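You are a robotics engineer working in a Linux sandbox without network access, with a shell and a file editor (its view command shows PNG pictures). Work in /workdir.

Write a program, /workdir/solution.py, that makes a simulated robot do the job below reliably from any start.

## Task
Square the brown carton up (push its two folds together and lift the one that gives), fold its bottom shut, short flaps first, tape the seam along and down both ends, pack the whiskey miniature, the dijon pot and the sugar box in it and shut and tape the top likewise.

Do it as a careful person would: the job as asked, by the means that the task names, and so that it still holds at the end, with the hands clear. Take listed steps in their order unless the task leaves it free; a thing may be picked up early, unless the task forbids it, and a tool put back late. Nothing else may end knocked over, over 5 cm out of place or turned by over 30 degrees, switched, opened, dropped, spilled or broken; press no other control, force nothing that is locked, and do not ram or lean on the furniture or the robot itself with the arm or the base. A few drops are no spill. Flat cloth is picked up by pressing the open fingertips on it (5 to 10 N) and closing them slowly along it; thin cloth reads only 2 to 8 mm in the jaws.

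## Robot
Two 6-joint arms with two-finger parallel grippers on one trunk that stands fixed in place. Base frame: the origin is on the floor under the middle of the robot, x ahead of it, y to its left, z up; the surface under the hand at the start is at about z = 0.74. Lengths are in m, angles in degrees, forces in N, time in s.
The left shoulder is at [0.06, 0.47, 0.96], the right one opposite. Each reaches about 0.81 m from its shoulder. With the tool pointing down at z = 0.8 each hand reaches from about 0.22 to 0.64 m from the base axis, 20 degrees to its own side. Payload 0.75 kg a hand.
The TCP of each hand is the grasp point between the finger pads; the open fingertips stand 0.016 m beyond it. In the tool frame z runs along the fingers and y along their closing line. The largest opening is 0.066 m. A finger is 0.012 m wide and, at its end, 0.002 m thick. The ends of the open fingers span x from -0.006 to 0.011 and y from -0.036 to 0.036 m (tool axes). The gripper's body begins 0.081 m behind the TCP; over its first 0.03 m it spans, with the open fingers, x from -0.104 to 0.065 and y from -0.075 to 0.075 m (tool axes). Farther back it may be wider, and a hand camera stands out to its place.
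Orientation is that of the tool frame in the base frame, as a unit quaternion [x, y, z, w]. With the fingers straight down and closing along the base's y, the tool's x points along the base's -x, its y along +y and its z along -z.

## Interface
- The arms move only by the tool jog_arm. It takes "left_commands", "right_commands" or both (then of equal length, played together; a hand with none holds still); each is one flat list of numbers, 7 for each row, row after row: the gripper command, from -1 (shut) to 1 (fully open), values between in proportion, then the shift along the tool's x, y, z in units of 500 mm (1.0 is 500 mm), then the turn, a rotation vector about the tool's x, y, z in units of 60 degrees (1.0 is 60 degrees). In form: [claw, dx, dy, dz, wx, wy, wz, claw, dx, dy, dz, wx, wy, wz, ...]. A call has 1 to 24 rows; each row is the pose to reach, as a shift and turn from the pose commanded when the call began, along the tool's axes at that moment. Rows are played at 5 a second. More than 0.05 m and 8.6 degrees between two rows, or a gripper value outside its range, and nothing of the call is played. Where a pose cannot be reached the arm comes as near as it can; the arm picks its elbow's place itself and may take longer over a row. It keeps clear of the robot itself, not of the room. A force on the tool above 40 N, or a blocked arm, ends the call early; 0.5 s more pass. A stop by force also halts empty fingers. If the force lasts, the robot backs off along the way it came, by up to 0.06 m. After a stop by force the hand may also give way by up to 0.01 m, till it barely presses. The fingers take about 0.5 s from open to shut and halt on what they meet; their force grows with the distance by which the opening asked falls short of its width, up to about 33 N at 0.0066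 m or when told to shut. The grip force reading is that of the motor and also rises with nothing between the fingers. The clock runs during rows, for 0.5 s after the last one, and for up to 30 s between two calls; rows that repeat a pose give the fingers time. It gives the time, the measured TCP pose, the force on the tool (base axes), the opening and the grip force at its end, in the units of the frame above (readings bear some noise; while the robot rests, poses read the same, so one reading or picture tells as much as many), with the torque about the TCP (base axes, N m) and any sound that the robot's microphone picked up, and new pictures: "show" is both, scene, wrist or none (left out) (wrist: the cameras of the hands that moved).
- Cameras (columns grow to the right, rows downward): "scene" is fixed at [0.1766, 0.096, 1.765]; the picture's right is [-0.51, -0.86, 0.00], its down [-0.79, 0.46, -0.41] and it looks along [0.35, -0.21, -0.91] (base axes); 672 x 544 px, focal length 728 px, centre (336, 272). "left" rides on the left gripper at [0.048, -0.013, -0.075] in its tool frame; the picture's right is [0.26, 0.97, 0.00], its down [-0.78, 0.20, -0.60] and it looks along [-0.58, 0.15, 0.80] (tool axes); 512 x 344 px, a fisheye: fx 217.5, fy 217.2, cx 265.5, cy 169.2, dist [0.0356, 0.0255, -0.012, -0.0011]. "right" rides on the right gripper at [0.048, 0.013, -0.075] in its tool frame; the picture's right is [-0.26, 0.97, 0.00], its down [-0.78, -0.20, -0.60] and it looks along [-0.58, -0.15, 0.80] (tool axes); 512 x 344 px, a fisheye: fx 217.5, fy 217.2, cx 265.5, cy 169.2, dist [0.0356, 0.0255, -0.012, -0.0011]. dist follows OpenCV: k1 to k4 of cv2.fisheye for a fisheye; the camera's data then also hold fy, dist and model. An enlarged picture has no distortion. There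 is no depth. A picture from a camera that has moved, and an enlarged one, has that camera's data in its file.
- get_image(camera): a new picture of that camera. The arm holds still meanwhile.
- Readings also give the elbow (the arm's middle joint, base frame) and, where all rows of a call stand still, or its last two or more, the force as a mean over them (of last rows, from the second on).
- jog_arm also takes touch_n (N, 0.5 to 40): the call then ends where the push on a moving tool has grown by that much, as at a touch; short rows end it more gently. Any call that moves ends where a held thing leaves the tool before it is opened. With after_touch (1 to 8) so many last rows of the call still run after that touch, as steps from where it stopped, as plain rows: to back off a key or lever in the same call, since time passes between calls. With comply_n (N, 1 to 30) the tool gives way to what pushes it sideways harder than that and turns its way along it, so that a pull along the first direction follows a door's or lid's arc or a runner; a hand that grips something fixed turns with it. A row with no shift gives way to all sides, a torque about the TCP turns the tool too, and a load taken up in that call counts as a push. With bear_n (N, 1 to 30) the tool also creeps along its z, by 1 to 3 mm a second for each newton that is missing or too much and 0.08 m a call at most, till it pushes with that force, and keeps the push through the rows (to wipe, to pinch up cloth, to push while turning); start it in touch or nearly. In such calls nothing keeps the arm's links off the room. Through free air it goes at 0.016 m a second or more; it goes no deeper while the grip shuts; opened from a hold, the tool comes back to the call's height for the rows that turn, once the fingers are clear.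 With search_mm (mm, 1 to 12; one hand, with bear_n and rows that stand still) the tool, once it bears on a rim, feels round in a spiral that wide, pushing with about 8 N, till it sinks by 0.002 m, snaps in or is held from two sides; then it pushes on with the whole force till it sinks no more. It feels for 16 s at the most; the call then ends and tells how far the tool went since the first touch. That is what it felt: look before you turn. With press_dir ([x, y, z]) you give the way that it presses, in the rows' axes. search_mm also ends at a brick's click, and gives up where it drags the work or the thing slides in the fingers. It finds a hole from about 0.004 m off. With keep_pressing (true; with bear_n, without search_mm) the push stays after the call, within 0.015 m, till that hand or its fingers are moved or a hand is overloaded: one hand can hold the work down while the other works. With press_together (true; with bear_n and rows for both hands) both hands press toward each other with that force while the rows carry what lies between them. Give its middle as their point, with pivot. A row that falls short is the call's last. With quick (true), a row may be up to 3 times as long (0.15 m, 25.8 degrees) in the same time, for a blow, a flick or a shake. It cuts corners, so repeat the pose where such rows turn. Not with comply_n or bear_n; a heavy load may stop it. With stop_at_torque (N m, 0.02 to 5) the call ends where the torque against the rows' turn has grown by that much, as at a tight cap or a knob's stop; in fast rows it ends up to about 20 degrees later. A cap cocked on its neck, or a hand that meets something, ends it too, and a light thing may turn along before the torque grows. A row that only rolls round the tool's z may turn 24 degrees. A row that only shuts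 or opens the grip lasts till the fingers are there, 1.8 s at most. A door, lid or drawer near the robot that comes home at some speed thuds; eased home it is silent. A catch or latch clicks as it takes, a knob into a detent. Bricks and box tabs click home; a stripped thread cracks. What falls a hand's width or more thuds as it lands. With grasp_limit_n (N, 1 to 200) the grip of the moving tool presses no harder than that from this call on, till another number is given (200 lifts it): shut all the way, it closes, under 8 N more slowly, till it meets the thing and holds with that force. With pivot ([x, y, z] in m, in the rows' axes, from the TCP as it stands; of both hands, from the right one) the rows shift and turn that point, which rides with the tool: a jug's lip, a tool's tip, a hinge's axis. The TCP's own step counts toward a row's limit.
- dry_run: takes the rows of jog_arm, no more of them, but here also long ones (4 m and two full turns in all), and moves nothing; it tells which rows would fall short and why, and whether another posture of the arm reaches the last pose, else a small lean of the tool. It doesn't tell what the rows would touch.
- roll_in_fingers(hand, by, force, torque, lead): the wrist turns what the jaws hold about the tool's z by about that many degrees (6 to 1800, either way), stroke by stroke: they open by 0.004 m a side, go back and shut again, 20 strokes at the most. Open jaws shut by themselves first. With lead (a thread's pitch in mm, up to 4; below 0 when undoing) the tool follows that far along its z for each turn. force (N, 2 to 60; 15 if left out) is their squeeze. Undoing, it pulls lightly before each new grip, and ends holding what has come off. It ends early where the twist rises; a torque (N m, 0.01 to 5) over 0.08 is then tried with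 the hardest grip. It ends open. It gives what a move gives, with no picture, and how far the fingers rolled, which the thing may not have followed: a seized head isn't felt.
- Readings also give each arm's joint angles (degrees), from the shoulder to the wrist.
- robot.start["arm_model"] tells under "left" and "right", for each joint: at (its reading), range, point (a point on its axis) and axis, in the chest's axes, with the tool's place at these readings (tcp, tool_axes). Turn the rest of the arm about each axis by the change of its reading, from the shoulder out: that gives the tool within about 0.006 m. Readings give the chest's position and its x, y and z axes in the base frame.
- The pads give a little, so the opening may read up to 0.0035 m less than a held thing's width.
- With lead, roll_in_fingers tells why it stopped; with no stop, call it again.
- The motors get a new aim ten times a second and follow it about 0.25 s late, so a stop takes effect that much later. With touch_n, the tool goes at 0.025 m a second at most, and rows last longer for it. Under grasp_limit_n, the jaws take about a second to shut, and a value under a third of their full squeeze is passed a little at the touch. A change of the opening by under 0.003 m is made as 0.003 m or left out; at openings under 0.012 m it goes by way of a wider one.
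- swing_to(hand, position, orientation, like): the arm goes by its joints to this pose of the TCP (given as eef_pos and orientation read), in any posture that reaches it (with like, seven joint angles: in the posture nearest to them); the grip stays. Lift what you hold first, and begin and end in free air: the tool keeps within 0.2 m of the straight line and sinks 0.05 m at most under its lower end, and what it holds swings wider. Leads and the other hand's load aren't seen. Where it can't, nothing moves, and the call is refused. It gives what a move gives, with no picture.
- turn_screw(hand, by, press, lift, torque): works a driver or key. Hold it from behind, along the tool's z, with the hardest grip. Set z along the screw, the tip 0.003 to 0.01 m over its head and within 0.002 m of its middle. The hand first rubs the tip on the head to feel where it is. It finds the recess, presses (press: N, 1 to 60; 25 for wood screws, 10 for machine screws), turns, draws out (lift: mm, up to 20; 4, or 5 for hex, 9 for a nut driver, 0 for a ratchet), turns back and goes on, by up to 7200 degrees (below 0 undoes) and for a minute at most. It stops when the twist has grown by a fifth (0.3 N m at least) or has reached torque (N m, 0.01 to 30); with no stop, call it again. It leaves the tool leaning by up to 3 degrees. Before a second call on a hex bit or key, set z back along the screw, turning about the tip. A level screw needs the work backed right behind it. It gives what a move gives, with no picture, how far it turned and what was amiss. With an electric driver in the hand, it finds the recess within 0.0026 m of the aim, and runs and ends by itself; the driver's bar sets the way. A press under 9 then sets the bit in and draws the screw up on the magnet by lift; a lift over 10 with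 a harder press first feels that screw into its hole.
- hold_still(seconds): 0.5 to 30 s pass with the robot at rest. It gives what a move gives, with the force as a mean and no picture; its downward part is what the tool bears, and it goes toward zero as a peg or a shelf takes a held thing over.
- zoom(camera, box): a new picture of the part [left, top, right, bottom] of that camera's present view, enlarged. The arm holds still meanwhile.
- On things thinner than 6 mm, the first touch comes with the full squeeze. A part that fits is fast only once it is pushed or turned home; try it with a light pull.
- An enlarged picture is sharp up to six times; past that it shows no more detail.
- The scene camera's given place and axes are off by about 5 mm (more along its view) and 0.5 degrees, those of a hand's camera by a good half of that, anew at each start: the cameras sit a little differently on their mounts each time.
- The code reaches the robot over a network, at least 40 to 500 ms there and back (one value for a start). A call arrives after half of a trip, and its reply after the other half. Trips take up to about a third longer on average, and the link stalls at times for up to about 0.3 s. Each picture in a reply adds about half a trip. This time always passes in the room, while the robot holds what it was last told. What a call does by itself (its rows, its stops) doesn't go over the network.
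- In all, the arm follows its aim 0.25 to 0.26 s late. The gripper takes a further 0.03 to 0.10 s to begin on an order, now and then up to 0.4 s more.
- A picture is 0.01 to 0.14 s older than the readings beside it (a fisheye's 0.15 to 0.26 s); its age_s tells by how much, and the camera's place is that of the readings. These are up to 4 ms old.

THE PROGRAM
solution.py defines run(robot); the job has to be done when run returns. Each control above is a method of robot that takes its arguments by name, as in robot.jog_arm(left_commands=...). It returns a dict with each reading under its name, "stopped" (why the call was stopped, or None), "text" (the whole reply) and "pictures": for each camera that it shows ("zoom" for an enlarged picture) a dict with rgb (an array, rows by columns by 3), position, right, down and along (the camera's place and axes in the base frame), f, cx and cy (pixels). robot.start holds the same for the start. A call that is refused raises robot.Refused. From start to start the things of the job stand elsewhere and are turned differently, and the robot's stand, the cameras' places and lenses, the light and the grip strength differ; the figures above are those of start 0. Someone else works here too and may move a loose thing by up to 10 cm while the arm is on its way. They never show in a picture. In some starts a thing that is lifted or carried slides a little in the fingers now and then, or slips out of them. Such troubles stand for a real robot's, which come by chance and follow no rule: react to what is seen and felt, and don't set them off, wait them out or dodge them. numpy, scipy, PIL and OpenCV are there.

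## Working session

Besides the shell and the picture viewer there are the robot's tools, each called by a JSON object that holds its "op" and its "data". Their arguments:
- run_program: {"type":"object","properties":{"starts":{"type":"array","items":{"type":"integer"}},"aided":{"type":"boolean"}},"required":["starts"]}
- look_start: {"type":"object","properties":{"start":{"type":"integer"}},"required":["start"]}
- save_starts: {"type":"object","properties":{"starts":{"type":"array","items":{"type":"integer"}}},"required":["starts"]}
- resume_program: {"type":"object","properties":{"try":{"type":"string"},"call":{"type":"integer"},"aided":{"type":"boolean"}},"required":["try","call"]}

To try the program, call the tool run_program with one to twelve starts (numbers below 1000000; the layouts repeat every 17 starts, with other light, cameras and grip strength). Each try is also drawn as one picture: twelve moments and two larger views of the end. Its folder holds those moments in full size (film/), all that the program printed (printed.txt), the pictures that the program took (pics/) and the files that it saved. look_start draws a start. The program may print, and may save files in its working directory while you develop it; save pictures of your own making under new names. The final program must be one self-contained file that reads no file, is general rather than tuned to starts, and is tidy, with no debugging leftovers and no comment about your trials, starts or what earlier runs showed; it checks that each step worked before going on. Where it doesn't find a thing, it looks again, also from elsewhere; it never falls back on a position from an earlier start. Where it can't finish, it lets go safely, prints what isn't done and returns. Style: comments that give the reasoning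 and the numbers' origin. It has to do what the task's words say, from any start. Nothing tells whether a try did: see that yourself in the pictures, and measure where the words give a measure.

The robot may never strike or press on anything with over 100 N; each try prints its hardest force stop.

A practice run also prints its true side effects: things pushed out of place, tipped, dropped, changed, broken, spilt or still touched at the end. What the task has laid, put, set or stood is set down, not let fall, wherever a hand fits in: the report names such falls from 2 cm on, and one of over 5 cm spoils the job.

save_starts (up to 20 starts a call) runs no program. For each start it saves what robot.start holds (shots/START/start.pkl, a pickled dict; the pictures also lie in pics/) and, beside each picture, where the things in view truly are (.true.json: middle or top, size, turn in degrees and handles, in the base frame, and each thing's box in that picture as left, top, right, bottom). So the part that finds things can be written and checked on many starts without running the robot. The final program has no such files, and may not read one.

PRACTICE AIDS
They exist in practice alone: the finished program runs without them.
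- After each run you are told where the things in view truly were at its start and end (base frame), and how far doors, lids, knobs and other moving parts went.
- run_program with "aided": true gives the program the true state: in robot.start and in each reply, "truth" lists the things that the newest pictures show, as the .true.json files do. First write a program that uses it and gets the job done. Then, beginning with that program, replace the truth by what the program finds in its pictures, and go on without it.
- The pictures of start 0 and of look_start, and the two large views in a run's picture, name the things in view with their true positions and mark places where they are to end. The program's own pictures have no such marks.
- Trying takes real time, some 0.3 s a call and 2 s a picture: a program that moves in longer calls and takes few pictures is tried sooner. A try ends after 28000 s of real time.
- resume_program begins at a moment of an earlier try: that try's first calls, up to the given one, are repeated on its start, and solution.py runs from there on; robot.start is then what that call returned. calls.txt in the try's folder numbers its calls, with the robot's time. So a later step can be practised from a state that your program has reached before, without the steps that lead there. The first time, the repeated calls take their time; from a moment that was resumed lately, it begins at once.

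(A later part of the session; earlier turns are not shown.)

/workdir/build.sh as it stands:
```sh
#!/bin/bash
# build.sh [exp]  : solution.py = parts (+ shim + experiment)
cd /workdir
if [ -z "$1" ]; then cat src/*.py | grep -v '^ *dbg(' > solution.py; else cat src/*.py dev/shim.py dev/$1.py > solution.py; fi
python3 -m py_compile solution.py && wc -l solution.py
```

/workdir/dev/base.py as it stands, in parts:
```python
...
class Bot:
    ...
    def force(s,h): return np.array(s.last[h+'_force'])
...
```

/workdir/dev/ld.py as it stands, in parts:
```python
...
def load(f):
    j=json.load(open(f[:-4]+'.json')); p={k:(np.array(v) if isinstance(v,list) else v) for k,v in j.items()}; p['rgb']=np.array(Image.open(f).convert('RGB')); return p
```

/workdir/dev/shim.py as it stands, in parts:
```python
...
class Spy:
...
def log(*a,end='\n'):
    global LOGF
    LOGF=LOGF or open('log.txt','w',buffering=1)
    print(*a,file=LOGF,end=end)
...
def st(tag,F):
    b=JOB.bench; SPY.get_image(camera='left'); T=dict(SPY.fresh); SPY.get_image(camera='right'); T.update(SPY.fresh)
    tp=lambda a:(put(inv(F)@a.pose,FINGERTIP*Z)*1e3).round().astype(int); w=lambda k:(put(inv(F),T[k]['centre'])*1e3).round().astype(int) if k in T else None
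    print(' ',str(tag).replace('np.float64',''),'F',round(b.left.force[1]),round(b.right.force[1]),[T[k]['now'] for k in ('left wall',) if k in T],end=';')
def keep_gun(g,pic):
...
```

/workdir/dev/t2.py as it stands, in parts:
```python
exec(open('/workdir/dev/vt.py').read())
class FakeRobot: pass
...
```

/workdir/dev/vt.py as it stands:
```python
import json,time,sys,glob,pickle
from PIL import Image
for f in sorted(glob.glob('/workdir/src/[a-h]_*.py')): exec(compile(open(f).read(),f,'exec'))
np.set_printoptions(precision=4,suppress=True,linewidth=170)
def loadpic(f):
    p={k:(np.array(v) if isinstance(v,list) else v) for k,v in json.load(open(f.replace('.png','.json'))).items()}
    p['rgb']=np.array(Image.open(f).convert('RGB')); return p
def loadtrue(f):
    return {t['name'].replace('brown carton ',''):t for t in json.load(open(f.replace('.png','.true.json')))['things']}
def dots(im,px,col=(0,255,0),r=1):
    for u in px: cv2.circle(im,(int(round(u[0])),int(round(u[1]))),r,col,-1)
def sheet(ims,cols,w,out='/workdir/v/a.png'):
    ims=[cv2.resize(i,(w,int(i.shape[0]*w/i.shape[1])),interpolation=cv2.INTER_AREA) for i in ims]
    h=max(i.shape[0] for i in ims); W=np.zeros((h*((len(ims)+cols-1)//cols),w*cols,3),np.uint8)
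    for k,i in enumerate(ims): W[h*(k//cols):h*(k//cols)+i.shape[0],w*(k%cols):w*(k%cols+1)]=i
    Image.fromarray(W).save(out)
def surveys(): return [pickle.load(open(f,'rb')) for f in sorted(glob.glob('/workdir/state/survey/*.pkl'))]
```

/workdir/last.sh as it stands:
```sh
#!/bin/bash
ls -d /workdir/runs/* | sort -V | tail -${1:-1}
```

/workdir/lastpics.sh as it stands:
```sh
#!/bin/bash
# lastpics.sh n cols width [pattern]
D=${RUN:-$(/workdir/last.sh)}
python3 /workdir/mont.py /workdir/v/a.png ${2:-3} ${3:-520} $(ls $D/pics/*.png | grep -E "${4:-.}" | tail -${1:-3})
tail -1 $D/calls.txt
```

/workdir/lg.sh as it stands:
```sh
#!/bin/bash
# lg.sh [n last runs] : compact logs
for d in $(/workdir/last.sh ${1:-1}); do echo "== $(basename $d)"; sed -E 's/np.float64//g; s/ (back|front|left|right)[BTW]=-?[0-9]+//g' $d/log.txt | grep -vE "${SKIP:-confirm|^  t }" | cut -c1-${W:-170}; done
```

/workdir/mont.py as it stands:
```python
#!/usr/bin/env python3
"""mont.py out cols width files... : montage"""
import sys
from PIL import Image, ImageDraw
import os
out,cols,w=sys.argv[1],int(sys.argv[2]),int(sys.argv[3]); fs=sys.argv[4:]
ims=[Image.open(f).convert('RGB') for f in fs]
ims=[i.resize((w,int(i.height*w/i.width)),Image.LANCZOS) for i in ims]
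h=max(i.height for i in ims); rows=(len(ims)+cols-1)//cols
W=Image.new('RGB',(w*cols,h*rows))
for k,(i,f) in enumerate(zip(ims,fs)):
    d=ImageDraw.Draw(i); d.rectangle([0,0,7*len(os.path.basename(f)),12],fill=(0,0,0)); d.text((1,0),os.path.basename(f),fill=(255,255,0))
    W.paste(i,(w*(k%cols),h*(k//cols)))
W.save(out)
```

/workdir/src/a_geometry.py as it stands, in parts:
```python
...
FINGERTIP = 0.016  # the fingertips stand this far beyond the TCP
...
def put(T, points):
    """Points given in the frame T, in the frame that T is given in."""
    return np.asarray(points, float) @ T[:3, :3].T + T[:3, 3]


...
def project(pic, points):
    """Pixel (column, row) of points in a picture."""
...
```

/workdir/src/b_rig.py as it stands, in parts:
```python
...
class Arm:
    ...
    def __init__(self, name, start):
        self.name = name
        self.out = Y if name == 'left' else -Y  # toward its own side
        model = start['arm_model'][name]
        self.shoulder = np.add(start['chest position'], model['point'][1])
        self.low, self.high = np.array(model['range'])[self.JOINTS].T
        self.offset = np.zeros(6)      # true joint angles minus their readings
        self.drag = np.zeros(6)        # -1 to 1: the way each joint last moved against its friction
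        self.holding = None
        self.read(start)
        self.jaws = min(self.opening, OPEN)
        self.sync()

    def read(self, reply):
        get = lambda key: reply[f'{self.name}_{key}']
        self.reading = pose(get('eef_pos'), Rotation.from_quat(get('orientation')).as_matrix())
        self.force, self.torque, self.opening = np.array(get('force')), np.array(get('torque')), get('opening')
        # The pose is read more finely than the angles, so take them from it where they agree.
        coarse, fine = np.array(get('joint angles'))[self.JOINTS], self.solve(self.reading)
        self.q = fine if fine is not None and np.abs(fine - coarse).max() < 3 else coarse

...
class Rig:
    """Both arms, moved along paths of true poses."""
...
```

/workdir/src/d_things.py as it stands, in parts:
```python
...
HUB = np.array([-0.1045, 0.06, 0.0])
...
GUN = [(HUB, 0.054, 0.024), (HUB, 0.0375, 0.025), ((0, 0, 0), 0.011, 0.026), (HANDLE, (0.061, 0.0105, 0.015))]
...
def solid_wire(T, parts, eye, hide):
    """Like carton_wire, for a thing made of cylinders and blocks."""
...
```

{"op": "run_program", "data": {"starts": [0,1,2,3,5,6], "aided": true}}

```text
start 0: the program ran to its end; ended at 1538 s after 894 calls; force stops 1, the hardest at 40 N; side effects: none; picture: runs/109_start0/film.png
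truly, at the start (base frame, m): brown carton middle [0.475, -0.152, 0.754], turned -89.0 degrees; whiskey miniature middle [0.468, 0.252, 0.759], turned 3.0 degrees; brown carton inside top [0.431, -0.153, 0.825], turned -89.0 degrees; dijon pot middle [0.45, 0.055, 0.785], turned -140.0 degrees; sugar box middle [0.632, 0.076, 0.791], turned 144.0 degrees; brown carton left bottom flap middle [0.392, -0.124, 0.76], turned to 0.0 degrees (shut 90.0, open 0.0); brown carton front bottom flap middle [0.389, -0.154, 0.754], turned to 0.0 degrees (shut 90.0, open 0.0); brown carton back bottom flap middle [0.392, -0.294, 0.763], turned to 0.0 degrees (shut 90.0, open 0.0); brown carton left wall middle [0.474, -0.122, 0.76], turned to 2.0 degrees (shut 90.0, open 0.0); brown carton back wall middle [0.478, -0.292, 0.763], turned to 178.0 degrees (shut 90.0, open 0.0); grey packing board middle [0.502, -0.222, 0.746], turned -89.0 degrees; brown carton left top flap middle [0.557, -0.12, 0.76], turned to 0.0 degrees (shut 90.0, open 0.0); brown carton front top flap middle [0.561, -0.151, 0.754], turned to 0.0 degrees (shut 90.0, open 0.0)
truly, at the end (base frame, m): brown carton middle [0.433, -0.146, 0.804], turned 178.0 degrees
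truly, parts that move: brown carton left bottom flap turns from 90 (shut) to 0 (open) degrees: 0 at the start, 0 to 157.1 on the way, 89.7 at the end; brown carton front bottom flap turns from 90 (shut) to 0 (open) degrees: 0 at the start, -0.5 to 90.4 on the way, 90 at the end; brown carton back bottom flap turns from 90 (shut) to 0 (open) degrees: 0 at the start, 0 to 90.4 on the way, 90 at the end; brown carton left wall turns from 90 (shut) to 0 (open) degrees: 2 at the start, 2 to 135 on the way, 91.9 at the end; brown carton back wall turns from 90 (shut) to 0 (open) degrees: 178 at the start, 45 to 178 on the way, 88.1 at the end; brown carton left top flap turns from 90 (shut) to 0 (open) degrees: 0 at the start, -0.8 to 156 on the way, 90.3 at the end; brown carton front top flap turns from 90 (shut) to 0 (open) degrees: 0 at the start, -111 to 90.4 on the way, 89.4 at the end; brown carton back top flap turns from 90 (shut) to 0 (open) degrees: 0 at the start, -106 to 90.3 on the way, 90.2 at the end
D0#75 D1#171 D2#244 D3#267 D4#292 D5#314 D6#333 D7#417 D8#442 D9#479 D10#616 [stop] 688 Trouble with shutting the top: stopped in row 16 (left hand): the force on the tool passed its limit at 40 N (the readings are from after the stop); the commanded pose is now the measured one.
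D11#803 D12#889 D13#894

start 1: the program ran to its end; ended at 2099 s after 1086 calls; force stops 0; side effects: none; picture: runs/109_start1/film.png
truly, at the start (base frame, m): whiskey miniature middle [0.373, 0.244, 0.792], turned -170.0 degrees; brown carton inside top [0.383, -0.081, 0.825], turned -79.0 degrees; dijon pot middle [0.385, 0.088, 0.785], turned -176.0 degrees; sugar box middle [0.597, 0.137, 0.791], turned -101.0 degrees; brown carton back bottom flap middle [0.369, -0.226, 0.763], turned to 0.0 degrees (shut 90.0, open 0.0); brown carton back wall middle [0.454, -0.21, 0.763], turned to 178.0 degrees (shut 90.0, open 0.0); brown carton front bottom flap middle [0.342, -0.089, 0.754], turned to 0.0 degrees (shut 90.0, open 0.0); grey packing board middle [0.447, -0.165, 0.746], turned -90.0 degrees; brown carton left bottom flap middle [0.34, -0.059, 0.76], turned to 0.0 degrees (shut 90.0, open 0.0); brown carton left wall middle [0.421, -0.043, 0.76], turned to 2.0 degrees (shut 90.0, open 0.0); brown carton back top flap middle [0.538, -0.194, 0.763], turned to 0.0 degrees (shut 90.0, open 0.0); brown carton front top flap middle [0.512, -0.056, 0.754], turned to 0.0 degrees (shut 90.0, open 0.0); brown carton left top flap middle [0.502, -0.028, 0.76], turned to 0.0 degrees (shut 90.0, open 0.0); red tape gun middle [0.446, -0.48, 0.781], turned 0.0 degrees; carton leaflet middle [0.762, -0.163, 0.873], turned -86.0 degrees
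truly, at the end (base frame, m): brown carton middle [0.405, -0.131, 0.804], turned 179.0 degrees
truly, parts that move: brown carton back bottom flap turns from 90 (shut) to 0 (open) degrees: 0 at the start, 0 to 90.4 on the way, 90 at the end; brown carton back wall turns from 90 (shut) to 0 (open) degrees: 178 at the start, 45 to 178 on the way, 92.7 at the end; brown carton front bottom flap turns from 90 (shut) to 0 (open) degrees: 0 at the start, -0.2 to 90.4 on the way, 90 at the end; brown carton left bottom flap turns from 90 (shut) to 0 (open) degrees: 0 at the start, 0 to 152.9 on the way, 89.7 at the end; brown carton left wall turns from 90 (shut) to 0 (open) degrees: 2 at the start, 2 to 135 on the way, 87.3 at the end; brown carton back top flap turns from 90 (shut) to 0 (open) degrees: 0 at the start, -105.3 to 90.3 on the way, 90.2 at the end; brown carton front top flap turns from 90 (shut) to 0 (open) degrees: 0 at the start, -109.5 to 90.4 on the way, 90.2 at the end; brown carton left top flap turns from 90 (shut) to 0 (open) degrees: 0 at the start, -0.3 to 157.2 on the way, 89.9 at the end
D0#73 D1#177 D2#257 D3#278 D4#300 D5#323 D6#345 D7#504 D8#526 D9#566 [stop] 744 [stop] 773 [stop] 851 D10#904 D11#994 D12#1078 D13#1086

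start 2: the program ran to its end; ended at 1462 s after 822 calls; force stops 0; side effects: none; picture: runs/109_start2/film.png
truly, at the start (base frame, m): brown carton middle [0.321, -0.087, 0.754], turned -90.0 degrees; whiskey miniature middle [0.225, 0.2, 0.792], turned -15.0 degrees; brown carton inside top [0.277, -0.087, 0.825], turned -90.0 degrees; dijon pot middle [0.394, 0.209, 0.785], turned -51.0 degrees; sugar box middle [0.505, 0.086, 0.791], turned -151.0 degrees; brown carton left bottom flap middle [0.239, -0.057, 0.76], turned to 0.0 degrees (shut 90.0, open 0.0); brown carton left wall middle [0.321, -0.057, 0.76], turned to 2.0 degrees (shut 90.0, open 0.0); brown carton front bottom flap middle [0.235, -0.087, 0.754], turned to 0.0 degrees (shut 90.0, open 0.0); brown carton left top flap middle [0.404, -0.057, 0.76], turned to 0.0 degrees (shut 90.0, open 0.0); grey packing board middle [0.347, -0.157, 0.746], turned -90.0 degrees; brown carton back bottom flap middle [0.236, -0.227, 0.763], turned to 0.0 degrees (shut 90.0, open 0.0); brown carton back wall middle [0.322, -0.227, 0.763], turned to 178.0 degrees (shut 90.0, open 0.0); brown carton front top flap middle [0.408, -0.087, 0.754], turned to 0.0 degrees (shut 90.0, open 0.0); brown carton back top flap middle [0.408, -0.227, 0.763], turned to 0.0 degrees (shut 90.0, open 0.0)
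truly, at the end (base frame, m): brown carton middle [0.374, -0.123, 0.804], turned -175.0 degrees; red tape gun middle [0.362, -0.466, 0.781], turned 0.0 degrees
truly, parts that move: brown carton left bottom flap turns from 90 (shut) to 0 (open) degrees: 0 at the start, 0 to 153.8 on the way, 89.7 at the end; brown carton left wall turns from 90 (shut) to 0 (open) degrees: 2 at the start, 2 to 135.1 on the way, 87.7 at the end; brown carton front bottom flap turns from 90 (shut) to 0 (open) degrees: 0 at the start, 0 to 90.7 on the way, 90 at the end; brown carton left top flap turns from 90 (shut) to 0 (open) degrees: 0 at the start, -0.2 to 155.8 on the way, 89.9 at the end; brown carton back bottom flap turns from 90 (shut) to 0 (open) degrees: 0 at the start, 0 to 90.5 on the way, 90 at the end; brown carton back wall turns from 90 (shut) to 0 (open) degrees: 178 at the start, 45 to 178 on the way, 92.3 at the end; brown carton front top flap turns from 90 (shut) to 0 (open) degrees: 0 at the start, -110.6 to 90.4 on the way, 90.2 at the end; brown carton back top flap turns from 90 (shut) to 0 (open) degrees: 0 at the start, -106.6 to 90.4 on the way, 90.2 at the end
D0#75 D1#174 D2#251 D3#275 D4#298 D5#321 D6#343 D7#423 D8#447 D9#509 D10#650 D11#734 D12#815 D13#822

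start 3: the program ran to its end; ended at 1524 s after 834 calls; force stops 0; side effects: none; picture: runs/109_start3/film.png
truly, at the start (base frame, m): brown carton middle [0.431, -0.094, 0.754], turned -90.0 degrees; whiskey miniature middle [0.369, 0.152, 0.792], turned 74.0 degrees; brown carton inside top [0.386, -0.095, 0.825], turned -90.0 degrees; dijon pot middle [0.506, 0.079, 0.785], turned -57.0 degrees; sugar box middle [0.588, 0.176, 0.791], turned -79.0 degrees; brown carton back bottom flap middle [0.345, -0.235, 0.763], turned to 0.0 degrees (shut 90.0, open 0.0); brown carton back wall middle [0.431, -0.234, 0.763], turned to 178.0 degrees (shut 90.0, open 0.0); brown carton front bottom flap middle [0.344, -0.095, 0.754], turned to 0.0 degrees (shut 90.0, open 0.0); grey packing board middle [0.456, -0.164, 0.746], turned -90.0 degrees; brown carton left bottom flap middle [0.348, -0.065, 0.76], turned to 0.0 degrees (shut 90.0, open 0.0); brown carton back top flap middle [0.518, -0.234, 0.763], turned to 0.0 degrees (shut 90.0, open 0.0); brown carton left wall middle [0.431, -0.064, 0.76], turned to 2.0 degrees (shut 90.0, open 0.0); brown carton front top flap middle [0.517, -0.094, 0.754], turned to 0.0 degrees (shut 90.0, open 0.0); brown carton left top flap middle [0.513, -0.064, 0.76], turned to 0.0 degrees (shut 90.0, open 0.0); red tape gun middle [0.456, -0.479, 0.781], turned 0.0 degrees; carton leaflet middle [0.772, -0.138, 0.873], turned -89.0 degrees
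truly, at the end (base frame, m): brown carton middle [0.411, -0.137, 0.804], turned 178.0 degrees
truly, parts that move: brown carton back bottom flap turns from 90 (shut) to 0 (open) degrees: 0 at the start, 0 to 90.4 on the way, 90 at the end; brown carton back wall turns from 90 (shut) to 0 (open) degrees: 178 at the start, 45 to 178 on the way, 92.7 at the end; brown carton front bottom flap turns from 90 (shut) to 0 (open) degrees: 0 at the start, -0.5 to 90.4 on the way, 90 at the end; brown carton left bottom flap turns from 90 (shut) to 0 (open) degrees: 0 at the start, 0 to 151 on the way, 89.7 at the end; brown carton back top flap turns from 90 (shut) to 0 (open) degrees: 0 at the start, -108 to 90.4 on the way, 90.2 at the end; brown carton left wall turns from 90 (shut) to 0 (open) degrees: 2 at the start, 2 to 135.1 on the way, 87.3 at the end; brown carton front top flap turns from 90 (shut) to 0 (open) degrees: 0 at the start, -109.3 to 90.4 on the way, 90.2 at the end; brown carton left top flap turns from 90 (shut) to 0 (open) degrees: 0 at the start, 0 to 161.4 on the way, 89.9 at the end
D0#68 D1#174 D2#248 D3#269 D4#291 D5#311 D6#331 D7#415 D8#441 D9#483 D10#659 D11#747 D12#828 D13#834

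start 5: the program ran to its end; ended at 854 s after 524 calls; force stops 0; side effects: none; picture: runs/109_start5/film.png
truly, at the start (base frame, m): brown carton middle [0.472, -0.029, 0.754], turned -90.0 degrees; whiskey miniature middle [0.428, 0.197, 0.792], turned 85.0 degrees; brown carton inside top [0.428, -0.029, 0.825], turned -90.0 degrees; dijon pot middle [0.527, 0.25, 0.785], turned -83.0 degrees; sugar box middle [0.621, 0.118, 0.791], turned 100.0 degrees; brown carton back bottom flap middle [0.385, -0.169, 0.763], turned to 0.0 degrees (shut 90.0, open 0.0); brown carton front bottom flap middle [0.386, -0.029, 0.754], turned to 0.0 degrees (shut 90.0, open 0.0); brown carton left bottom flap middle [0.39, 0.001, 0.76], turned to 0.0 degrees (shut 90.0, open 0.0); brown carton back wall middle [0.472, -0.169, 0.763], turned to 178.0 degrees (shut 90.0, open 0.0); brown carton left wall middle [0.472, 0.001, 0.76], turned to 2.0 degrees (shut 90.0, open 0.0); grey packing board middle [0.497, -0.1, 0.746], turned -90.0 degrees; brown carton back top flap middle [0.558, -0.17, 0.763], turned to 0.0 degrees (shut 90.0, open 0.0); brown carton left top flap middle [0.555, 0.0, 0.76], turned to 0.0 degrees (shut 90.0, open 0.0); brown carton front top flap middle [0.559, -0.03, 0.754], turned to 0.0 degrees (shut 90.0, open 0.0)
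truly, at the end (base frame, m): brown carton middle [0.413, -0.142, 0.873], turned -1.0 degrees; whiskey miniature middle [0.308, 0.46, 0.78], turned 86.0 degrees; brown carton inside top [0.414, -0.07, 0.918], turned -1.0 degrees; dijon pot middle [0.426, 0.461, 0.773], turned -83.0 degrees; sugar box middle [0.55, 0.458, 0.779], turned 103.0 degrees
truly, parts that move: brown carton back bottom flap turns from 90 (shut) to 0 (open) degrees: 0 at the start, 0 to 90.4 on the way, 90.2 at the end; brown carton front bottom flap turns from 90 (shut) to 0 (open) degrees: 0 at the start, -0.6 to 90.4 on the way, 90.2 at the end; brown carton left bottom flap turns from 90 (shut) to 0 (open) degrees: 0 at the start, 0 to 151.3 on the way, 89.9 at the end; brown carton back wall turns from 90 (shut) to 0 (open) degrees: 178 at the start, 45 to 178 on the way, 92.7 at the end; brown carton left wall turns from 90 (shut) to 0 (open) degrees: 2 at the start, 2 to 135 on the way, 87.3 at the end; brown carton back top flap turns from 90 (shut) to 0 (open) degrees: 0 at the start, 0 to 3.3 on the way, 1.3 at the end; brown carton left top flap turns from 90 (shut) to 0 (open) degrees: 0 at the start, 0 to 0 on the way, 0 at the end; brown carton front top flap turns from 90 (shut) to 0 (open) degrees: 0 at the start, -1.9 to 3 on the way, 0.5 at the end
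D0#73 D1#177 D2#264 D3#285 D4#308 D5#332 D6#354 [stop] 417 Picking it up again: the tape gun slipped out of the fingers.
Trouble with taping the bottom: the right hand cannot reach [ 0.57 -0.34  0.86].
While letting go: the right hand cannot reach [ 0.56 -0.42  0.78]
While letting go: the right hand cannot reach [ 0.57 -0.41  0.59]
Trouble with taping the bottom: the right hand cannot reach [ 0.58 -0.34  0.86].
While letting go: the right hand cannot reach [ 0.56 -0.42  0.78]
While letting go: the right hand cannot reach [ 0.57 -0.41  0.59]
Trouble with taping the bottom: the right hand cannot reach [ 0.58 -0.34  0.86].
While letting go: the right hand cannot reach [ 0.56 -0.42  0.78]
While letting go: the right hand cannot reach [ 0.57 -0.41  0.59]

start 6: the program ran to its end; ended at 1773 s after 1049 calls; force stops 24, the hardest at 52 N; side effects: none; picture: runs/109_start6/film.png
truly, at the start (base frame, m): brown carton middle [0.403, -0.232, 0.754], turned -91.0 degrees; whiskey miniature middle [0.273, -0.007, 0.792], turned -127.0 degrees; brown carton inside top [0.358, -0.231, 0.825], turned -91.0 degrees; dijon pot middle [0.397, 0.154, 0.785], turned 68.0 degrees; sugar box middle [0.425, -0.04, 0.791], turned 97.0 degrees; brown carton back wall middle [0.4, -0.372, 0.763], turned to 178.0 degrees (shut 90.0, open 0.0); brown carton back top flap middle [0.487, -0.373, 0.763], turned to 0.0 degrees (shut 90.0, open 0.0); brown carton back bottom flap middle [0.314, -0.37, 0.763], turned to 0.0 degrees (shut 90.0, open 0.0); brown carton left wall middle [0.403, -0.202, 0.76], turned to 2.0 degrees (shut 90.0, open 0.0); grey packing board middle [0.352, -0.238, 0.746], turned -91.0 degrees; brown carton front top flap middle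 [0.489, -0.233, 0.754], turned to 0.0 degrees (shut 90.0, open 0.0); brown carton front bottom flap middle [0.316, -0.23, 0.754], turned to 0.0 degrees (shut 90.0, open 0.0); brown carton left top flap middle [0.486, -0.203, 0.76], turned to 0.0 degrees (shut 90.0, open 0.0); brown carton left bottom flap middle [0.321, -0.2, 0.76], turned to 0.0 degrees (shut 90.0, open 0.0); carton leaflet middle [0.657, -0.265, 0.873], turned -90.0 degrees; red tape gun middle [0.346, -0.553, 0.781], turned -1.0 degrees
truly, at the end (base frame, m): brown carton inside top [0.315, -0.039, 0.825], turned -85.0 degrees; sugar box middle [0.549, 0.462, 0.779], turned 99.0 degrees; red tape gun middle [0.346, -0.552, 0.781], turned -1.0 degrees
truly, parts that move: brown carton back wall turns from 90 (shut) to 0 (open) degrees: 178 at the start, 178 to 178 on the way, 178 at the end; brown carton back top flap turns from 90 (shut) to 0 (open) degrees: 0 at the start, 0 to 0 on the way, 0 at the end; brown carton back bottom flap turns from 90 (shut) to 0 (open) degrees: 0 at the start, 0 to 0 on the way, 0 at the end; brown carton left wall turns from 90 (shut) to 0 (open) degrees: 2 at the start, 2 to 2 on the way, 2 at the end; brown carton front top flap turns from 90 (shut) to 0 (open) degrees: 0 at the start, 0 to 0.1 on the way, 0.1 at the end; brown carton front bottom flap turns from 90 (shut) to 0 (open) degrees: 0 at the start, 0 to 0.1 on the way, 0.1 at the end; brown carton left top flap turns from 90 (shut) to 0 (open) degrees: 0 at the start, 0 to 0 on the way, 0 at the end; brown carton left bottom flap turns from 90 (shut) to 0 (open) degrees: 0 at the start, 0 to 0 on the way, 0 at the end
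e from after the stop); the commanded pose is now the measured one
[stop] 652 Squaring up again: stopped in row 5 (right hand): the force on the tool passed its limit at 50 N (the readings are from after the stop); the commanded pose is now the measured one
[stop] 687 Squaring up again: stopped in row 5 (right hand): the force on the tool passed its limit at 44 N (the readings are from after the stop); the commanded pose is now the measured one
[stop] 719 Squaring up again: stopped in row 5 (right hand): the force on the tool passed its limit at 51 N (the readings are from after the stop); the commanded pose is now the measured one
[stop] 754 Squaring up again: stopped in row 5 (right hand): the force on the tool passed its limit at 42 N (the readings are from after the stop); the commanded pose is now the measured one
Trouble with squaring the carton up: the carton does not stay square.
[stop] 795 Squaring up again: stopped in row 5 (right hand): the force on the tool passed its limit at 40 N (the readings are from after the stop); the commanded pose is now the measured one
[stop] 830 Squaring up again: stopped in row 5 (right hand): the force on the tool passed its limit at 43 N (the readings are from after the stop); the commanded pose is now the measured one
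[stop] 861 Squaring up again: stopped in row 5 (right hand): the force on the tool passed its limit at 43 N (the readings are from after the stop); the commanded pose is now the measured one
[stop] 894 Squaring up again: stopped in row 4 (right hand): the force on the tool passed its limit at 45 N (the readings are from after the stop); the commanded pose is now the measured one
[stop] 929 Squaring up again: stopped in row 5 (right hand): the force on the tool passed its limit at 45 N (the readings are from after the stop); the commanded pose is now the measured one
[stop] 966 Squaring up again: stopped in row 5 (right hand): the force on the tool passed its limit at 52 N (the readings are from after the stop); the commanded pose is now the measured one
[stop] 999 Squaring up again: stopped in row 5 (right hand): the force on the tool passed its limit at 41 N (the readings are from after the stop); the commanded pose is now the measured one
[stop] 1032 Squaring up again: stopped in row 4 (right hand): the force on the tool passed its limit at 50 N (the readings are from after the stop); the commanded pose is now the measured one
Trouble with squaring the carton up: the carton does not stay square.
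```

```bash
cd /workdir && F='s/np.float64//g; s/ (back|front|left|right)[BTW]=-?[0-9]+//g'; sed -E "$F" runs/109_start6/log.txt | sed -n '/D1#/,$p' | head -16 | cut -c1-140; echo; for s in 0 1 2 3 5; do echo == $s; sed -E "$F" runs/109_start$s/log.txt | grep -E '^  (gun|measure|settle)|^D(7|12)' | awk '/^  gun/{q=$2;next}{print q,$0; q=""}' | sed -E 's/ +/ /g; s/\[ /[/g; s/ o 0.02.*//' | cut -c1-120; done
```

```text
D1#195 t=287 {}
  inspect l0.75 r0.66 s0.82 skew 0 [0, 0, 0, 0] # 228 
  [stop] 238 stopped in row 5 (right hand): the force on the tool passed its limit at 43 N (the readings are from after the stop); th
  let go # 241 true [ 0.365 -0.106  0.758] yaw -85.4 err [ 2.  0. -6.] -89.3
  None # 241
  inspect l0.76 r0.65 s0.81 skew 87 [0, 0, 0, 0] # 261 
  [stop] 269 stopped in row 5 (right hand): the force on the tool passed its limit at 40 N (the readings are from after the stop); th
  let go # 272 true [ 0.365 -0.106  0.758] yaw -85.4 err [ 2.  0. -6.] -89.4
  None # 272
  inspect l0.76 r0.65 s0.80 skew 87 [0, 0, 0, 0] # 294 
  [stop] 303 stopped in row 5 (right hand): the force on the tool passed its limit at 41 N (the readings are from after the stop); th
  let go # 306 true [ 0.365 -0.106  0.758] yaw -85.4 err [ 2.  1. -6.] -89.4
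  None # 306
  inspect l0.75 r0.66 s0.80 skew 87 [0, 0, 0, 0] # 328 
  [stop] 337 stopped in row 5 (right hand): the force on the tool passed its limit at 40 N (the readings are from after the stop); th
  let go # 340 true [ 0.365 -0.106  0.758] yaw -85.4 err [ 2.  1. -6.] -89.3

== 0
0.42 measure # 369 true [-1 -3 -2] [0 -2 1] est [-1 -1 0] [0 -1 -1] roller err [5 -1 1]
0.5 measure # 381 true [-7 -2 -1] [0 -4 0] est [6 -2 0] [0 -4 -2] roller err [7 0 13]
 settle 0.010 # 383 true [-6 -3 -1] [0 -2 1] est [-4 -2 0] [0 -4 -2] roller err [9 7 2]
 D7#417 t=674 {'rip': 12, 'snap': 1}
0.5 measure # 839 true [-1 -3 -3] [0 -3 1] est [0 -1 0] [0 -2 0] roller err [4 1 1]
0.48 measure # 849 true [-7 -3 -3] [0 -4 0] est [6 -4 -1] [0 -4 -2] roller err [7 2 12]
 settle 0.011 # 851 true [-6 -2 -2] [0 -3 1] est [-5 -4 -1] [0 -4 -2] roller err [10 5 0]
 D12#889 t=1529 {'rip': 30, 'snap': 6}
== 1
0.56 measure # 379 true [-1 4 1] [0 -2 0] est [-1 -2 0] [0 -1 -1] roller err [10 -6 1]
0.58 measure # 390 true [-12 4 0] [0 -4 0] est [2 -5 -3] [0 -5 -3] roller err [16 -2 13]
 settle 0.011 # 392 true [-12 4 0] [0 -2 1] est [-10 -5 -3] [0 -5 -3] roller err [21 6 1]
0.6 measure # 462 true [0 4 0] [0 -2 0] est [-2 -2 -1] [0 -1 -2] roller err [14 -5 -1]
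0.66 measure # 468 true [0 4 0] [0 -2 0] est [1 3 -3] [1 -2 -2] roller err [11 -4 0]
 settle -0.002 # 470 true [-1 5 0] [0 -2 0] est [1 3 -3] [1 -2 -2] roller err [12 -3 0]
 D7#504 t=967 {'rip': 21, 'snap': 3}
0.62 measure # 1029 true [0 3 -1] [0 -3 0] est [2 -1 -1] [0 -1 -1] roller err [7 -8 3]
0.6 measure # 1041 true [-3 3 -2] [0 -5 -1] est [-1 -2 -5] [0 -5 -2] roller err [9 -6 2]
 settle 0.003 # 1043 true [-6 4 -2] [0 -4 -1] est [-4 -2 -5] [0 -5 -2] roller err [11 -3 2]
 D12#1078 t=2085 {'rip': 34, 'snap': 7, 'thud': 1}
== 2
0.46 measure # 375 true [0 5 -3] [0 -3 0] est [-2 -1 -1] [-1 -2 -1] roller err [10 0 0]
0.41 measure # 383 true [-6 5 -3] [0 -3 0] est [5 -3 -4] [-2 -4 -3] roller err [15 3 10]
 settle 0.009 # 385 true [-6 5 -3] [0 -1 0] est [-4 -3 -4] [-2 -4 -3] roller err [16 11 2]
 D7#423 t=700 {'rip': 12, 'snap': 1}
0.39 measure # 767 true [1 3 -5] [0 -3 0] est [0 0 0] [0 0 0] roller err [3 -5 0]
0.49 measure # 776 true [-6 4 -5] [0 -5 -1] est [6 -3 -2] [0 -5 -2] roller err [10 2 12]
 settle 0.010 # 778 true [-6 3 -5] [0 -4 0] est [-4 -3 -2] [0 -5 -2] roller err [13 8 1]
 D12#815 t=1450 {'rip': 26, 'snap': 4}
== 3
0.68 measure # 365 true [-1 -3 10] [0 -2 0] est [-1 -4 3] [1 -2 -2] roller err [8 -6 0]
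0.49 measure # 377 true [-7 -3 9] [0 -4 -1] est [5 -6 4] [1 -3 -2] roller err [5 -7 12]
 settle 0.010 # 379 true [-6 -3 8] [0 -1 0] est [-5 -6 4] [1 -3 -2] roller err [9 3 1]
 D7#415 t=725 {'rip': 13, 'snap': 1}
0.62 measure # 777 true [0 -4 8] [0 -2 0] est [1 -3 2] [0 -1 0] roller err [-2 -8 1]
0.57 measure # 788 true [-7 -4 7] [0 -5 -1] est [-3 -3 3] [0 -5 -1] roller err [1 -5 3]
 settle -0.000 # 790 true [-5 -4 6] [0 -5 -1] est [-3 -3 3] [0 -5 -1] roller err [1 -5 2]
 D12#828 t=1513 {'rip': 26, 'snap': 4}
== 5
0.54 measure # 388 true [-1 -2 3] [0 -1 0] est [-1 -2 -1] [1 -1 -1] roller err [6 -5 0]
0.49 measure # 397 true [-5 -1 2] [0 -2 -1] est [-1 -3 0] [0 -2 -2] roller err [8 -5 4]
 settle 0.003 # 399 true [-5 -1 2] [0 -2 0] est [-4 -3 0] [0 -2 -2] roller err [8 -4 1]
```

```bash
cd /workdir && sed -n '405,420p' runs/109_start5/calls.txt | awk '{printf "%s:%s ",$1,$2}'; echo; grep -A12 TROUBLE runs/109_start0/log.txt | grep -E 'line|TROUBLE' | cut -c1-100; sed -E 's/np.float64//g' runs/109_start0/log.txt | sed -n '/D10#/,/D11#/p' | grep inspect | sed -E 's/ (back|front|left|right)[BW]=-?[0-9]+//g; s/true.*err//' | cut -c1-170; ls runs/109_start5/pics | grep png | tail -32 | head -8 | tr '\n' ' '
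```

```text
405:640.9 406:645.3 407:646.2 408:647.0 409:649.1 410:650.1 411:652.0 412:657.2 413:662.1 414:665.2 415:667.6 416:668.9 417:672.9 418:674.8 419:675.8 420:676.9 
  TROUBLE stopped in row 16 (left hand): the force on the tool passed its limit at 40 N (the reading
  File "solution.py", line 1714, in follow
  File "solution.py", line 411, in go
  inspect l0.66 r0.80 s0.77 skew -1 [0, -45, -54, -54] # 636  [-3.  1.  2.] 0.1 backT=-53 frontT=-56 leftT=-1 rightT=-46
  inspect r0.67 s0.64 skew 0 [33, 90, -54, -54] # 651  [-3.  1.  2.] 0.7 backT=-53 frontT=-56 leftT=34 rightT=108
  inspect r0.68 s0.63 skew -1 [84, 108, -54, -57] # 670  [-2.  1.  2.] 0.6 backT=-53 frontT=-56 leftT=85 rightT=107
  inspect l0.25! r0.13! s0.23! l0.51 r0.40! s0.53 skew 0 [84, 69, -15, 6] # 719  [-3. -3.  1.] 0.0 backT=-7 frontT=-0 leftT=85 rightT=66
  inspect l0.66 r0.75 s0.71 skew 2 [90, 66, -9, 0] # 739  [-2.  2.  1.] 0.1 backT=-7 frontT=-0 leftT=85 rightT=66
  inspect r0.49 s0.66 skew 2 [81, 108, -6, 0] # 753  [-3.  2.  1.] 0.4 backT=-7 frontT=-0 leftT=85 rightT=110
  inspect r0.66 s0.58 skew 2 [90, 105, -9, 6] # 772  [-2.  3.  1.] -0.4 backT=-7 frontT=7 leftT=90 rightT=97
  inspect l0.76 r0.73 s0.77 skew 2 [88, 88, 42, 45] # 802  [-1.  1.  0.] 2.1 backT=44 frontT=45 leftT=90 rightT=88
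343_right.png 344_scene.png 367_left.png 368_right.png 369_scene.png 390_left.png 391_right.png 392_scene.png 
```

```bash
cd /workdir && sed -n '668,690p' runs/109_start0/calls.txt | awk '{printf "%s:%s ",$1,$2}'; cat > dev/exp.py <<'EOF'
def run(robot):
    global SPY
    SPY=Spy(robot); rig=Rig(SPY); T={}
    for c in ('left','right','scene'): SPY.get_image(camera=c); T.update(SPY.fresh)
    log([(put(a.pose,FINGERTIP*Z).round(3),a.force.round(),a.opening) for a in rig.arms])
    log({k:t.get('now',t['centre']) for k,t in T.items() if 'top flap' in k or 'gun' in k})
EOF
./build.sh exp
```

```text
668:1120.8 669:1120.9 670:1121.0 671:1126.3 672:1128.5 673:1130.1 674:1134.1 675:1137.9 676:1138.9 677:1139.9 678:1140.9 679:1141.9 680:1143.9 681:1145.1 682:1149.9 683:1151.5 684:1152.4 685:1153.2 686:1154.0 687:1158.0 688:1161.9 689:1163.5 690:1165.5 2331 solution.py
```

{"op": "resume_program", "data": {"try": "109_start0", "call": 679, "aided": true}}

```text
start 0: the program ran to its end; ended at 1142 s after 3 calls; force stops 0; side effects: parcel is still touched; parcel right top is still touched; picture: runs/110_start0/film.png
truly, at the start (base frame, m): brown carton middle [0.475, -0.152, 0.754], turned -89.0 degrees; whiskey miniature middle [0.468, 0.252, 0.759], turned 3.0 degrees; brown carton inside top [0.431, -0.153, 0.825], turned -89.0 degrees; dijon pot middle [0.45, 0.055, 0.785], turned -140.0 degrees; sugar box middle [0.632, 0.076, 0.791], turned 144.0 degrees; brown carton left bottom flap middle [0.392, -0.124, 0.76], turned to 0.0 degrees (shut 90.0, open 0.0); brown carton front bottom flap middle [0.389, -0.154, 0.754], turned to 0.0 degrees (shut 90.0, open 0.0); brown carton back bottom flap middle [0.392, -0.294, 0.763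], turned to 0.0 degrees (shut 90.0, open 0.0); brown carton left wall middle [0.474, -0.122, 0.76], turned to 2.0 degrees (shut 90.0, open 0.0); brown carton back wall middle [0.478, -0.292, 0.763], turned to 178.0 degrees (shut 90.0, open 0.0); grey packing board middle [0.502, -0.222, 0.746], turned -89.0 degrees; brown carton left top flap middle [0.557, -0.12, 0.76], turned to 0.0 degrees (shut 90.0, open 0.0); brown carton front top flap middle [0.561, -0.151, 0.754], turned to 0.0 degrees (shut 90.0, open 0.0)
truly, at the end (base frame, m): brown carton middle [0.447, -0.09, 0.804], turned -158.0 degrees; whiskey miniature middle [0.435, -0.06, 0.795], turned 13.0 degrees; sugar box middle [0.408, -0.001, 0.794], turned 113.0 degrees; brown carton right top flap middle [0.357, -0.048, 0.844], turned to 101.9 degrees (shut 90.0, open 0.0); brown carton front top flap middle [0.447, -0.09, 0.891], turned to -0.0 degrees (shut 90.0, open 0.0); brown carton right wall middle [0.325, -0.062, 0.804], turned to 88.5 degrees (shut 90.0, open 0.0); brown carton back wall middle [0.391, 0.042, 0.804], turned to 91.5 degrees (shut 90.0, open 0.0); brown carton left top flap middle [0.481, 0.0, 0.854], turned to 84.7 degrees (shut 90.0, open 0.0); brown carton back top flap middle [0.38, 0.068, 0.877], turned to -53.0 degrees (shut 90.0, open 0.0); brown carton right bottom flap middle [0.357, -0.048, 0.757], turned to 89.7 degrees (shut 90.0, open 0.0); brown carton front bottom flap middle [0.434, -0.057, 0.754], turned to 90.0 degrees (shut 90.0, open 0.0); brown carton back bottom flap middle [0.404, 0.009, 0.754], turned to 90.0 degrees (shut 90.0, open 0.0); brown carton left wall middle [0.513, 0.014, 0.804], turned to 88.5 degrees (shut 90.0, open 0.0); brown carton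 left bottom flap middle [0.481, 0.0, 0.757], turned to 89.7 degrees (shut 90.0, open 0.0); grey packing board middle [0.502, -0.222, 0.746], turned -89.0 degrees; carton leaflet middle [0.814, -0.197, 0.873], turned -88.0 degrees
truly, parts that move: brown carton left bottom flap turns from 90 (shut) to 0 (open) degrees: 0 at the start, 0 to 157.1 on the way, 89.7 at the end; brown carton front bottom flap turns from 90 (shut) to 0 (open) degrees: 0 at the start, -0.5 to 90.4 on the way, 90 at the end; brown carton back bottom flap turns from 90 (shut) to 0 (open) degrees: 0 at the start, 0 to 90.4 on the way, 90 at the end; brown carton left wall turns from 90 (shut) to 0 (open) degrees: 2 at the start, 2 to 135 on the way, 88.5 at the end; brown carton back wall turns from 90 (shut) to 0 (open) degrees: 178 at the start, 45 to 178 on the way, 91.5 at the end; brown carton left top flap turns from 90 (shut) to 0 (open) degrees: 0 at the start, -0.8 to 152.3 on the way, 84.7 at the end; brown carton front top flap turns from 90 (shut) to 0 (open) degrees: 0 at the start, -111 to 3.4 on the way, -0 at the end; brown carton back top flap turns from 90 (shut) to 0 (open) degrees: 0 at the start, -106 to 3.8 on the way, -53 at the end
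```

```bash
cd /workdir && ./lg.sh; ./lastpics.sh 3 3 450
```

```text
== 110_start0
[(array([ 0.365, -0.045,  0.851]), array([0., 0., 2.]), 0.0401), (array([ 0.46 , -0.093,  0.85 ]), array([14., -1., 10.]), 0.0)]
{'right top flap': 101.9, 'front top flap': -0.0, 'left top flap': 84.7, 'back top flap': -53.0}
682 1142.2 s get_image
```

View /workdir/v/a.png

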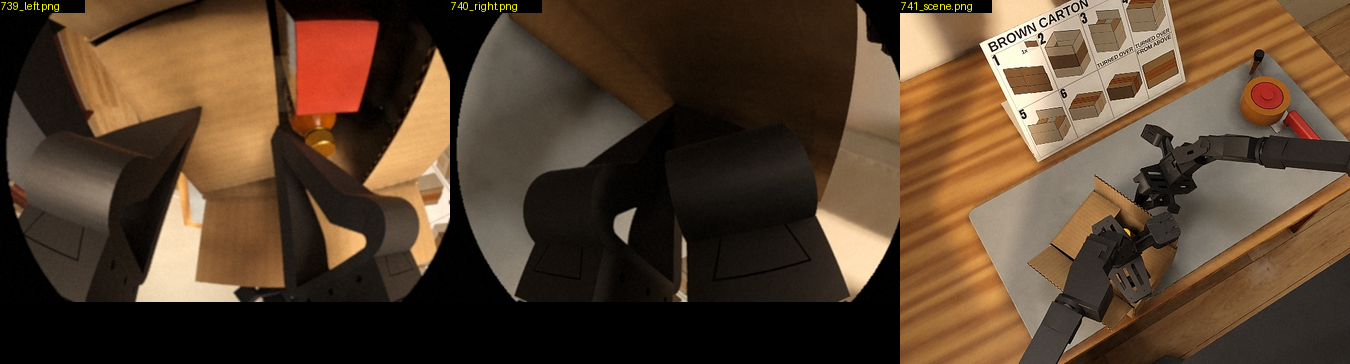

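```bash
cd /workdir && ls runs/109_start5/pics | grep png | awk -F_ '$1>440 && $1<500' | tr '\n' ' '; python3 mont.py v/a.png 2 420 $(ls runs/109_start5/pics/*.png | awk -F'[/_]' '$5>462 && $5<490' | head -2)
```

```text
466_scene.png 473_right.png 499_left.png 
```

View /workdir/v/a.png

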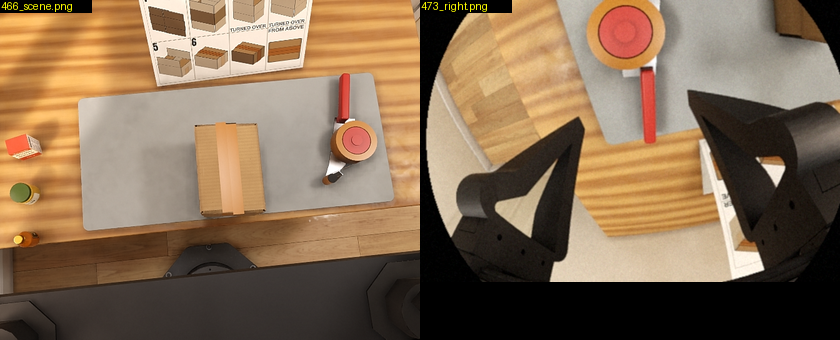

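```bash
cd /workdir && cat > /tmp/a.py <<'EOF'
exec(open('/workdir/dev/vt.py').read())
fs=sorted(glob.glob('/workdir/state/gun/*.pkl'),key=os.path.getmtime) if (os:=__import__('os')) else 0
ims=[]
for f in [fs[i] for i in (0,5,6,13)]:
    pic,P,H,G=pickle.load(open(f,'rb'))
    pts,_,seen=solid_wire(G,GUN,pic['position'],True); px=project(pic,pts[seen]); c=project(pic,put(G,HUB*[0.8,0.5,0])).astype(int)
    im=cv2.resize(pic['rgb'],None,fx=3,fy=3,interpolation=cv2.INTER_CUBIC); dots(im,px*3+1,r=1)
    im=cv2.copyMakeBorder(im,300,300,300,300,cv2.BORDER_CONSTANT); c=c*3+300
    ims.append(im[c[1]-240:c[1]+240,c[0]-160:c[0]+160][::-1,::-1])
sheet(ims,4,320); print(len(fs))
EOF
python3 /tmp/a.py
```

```text
20
```

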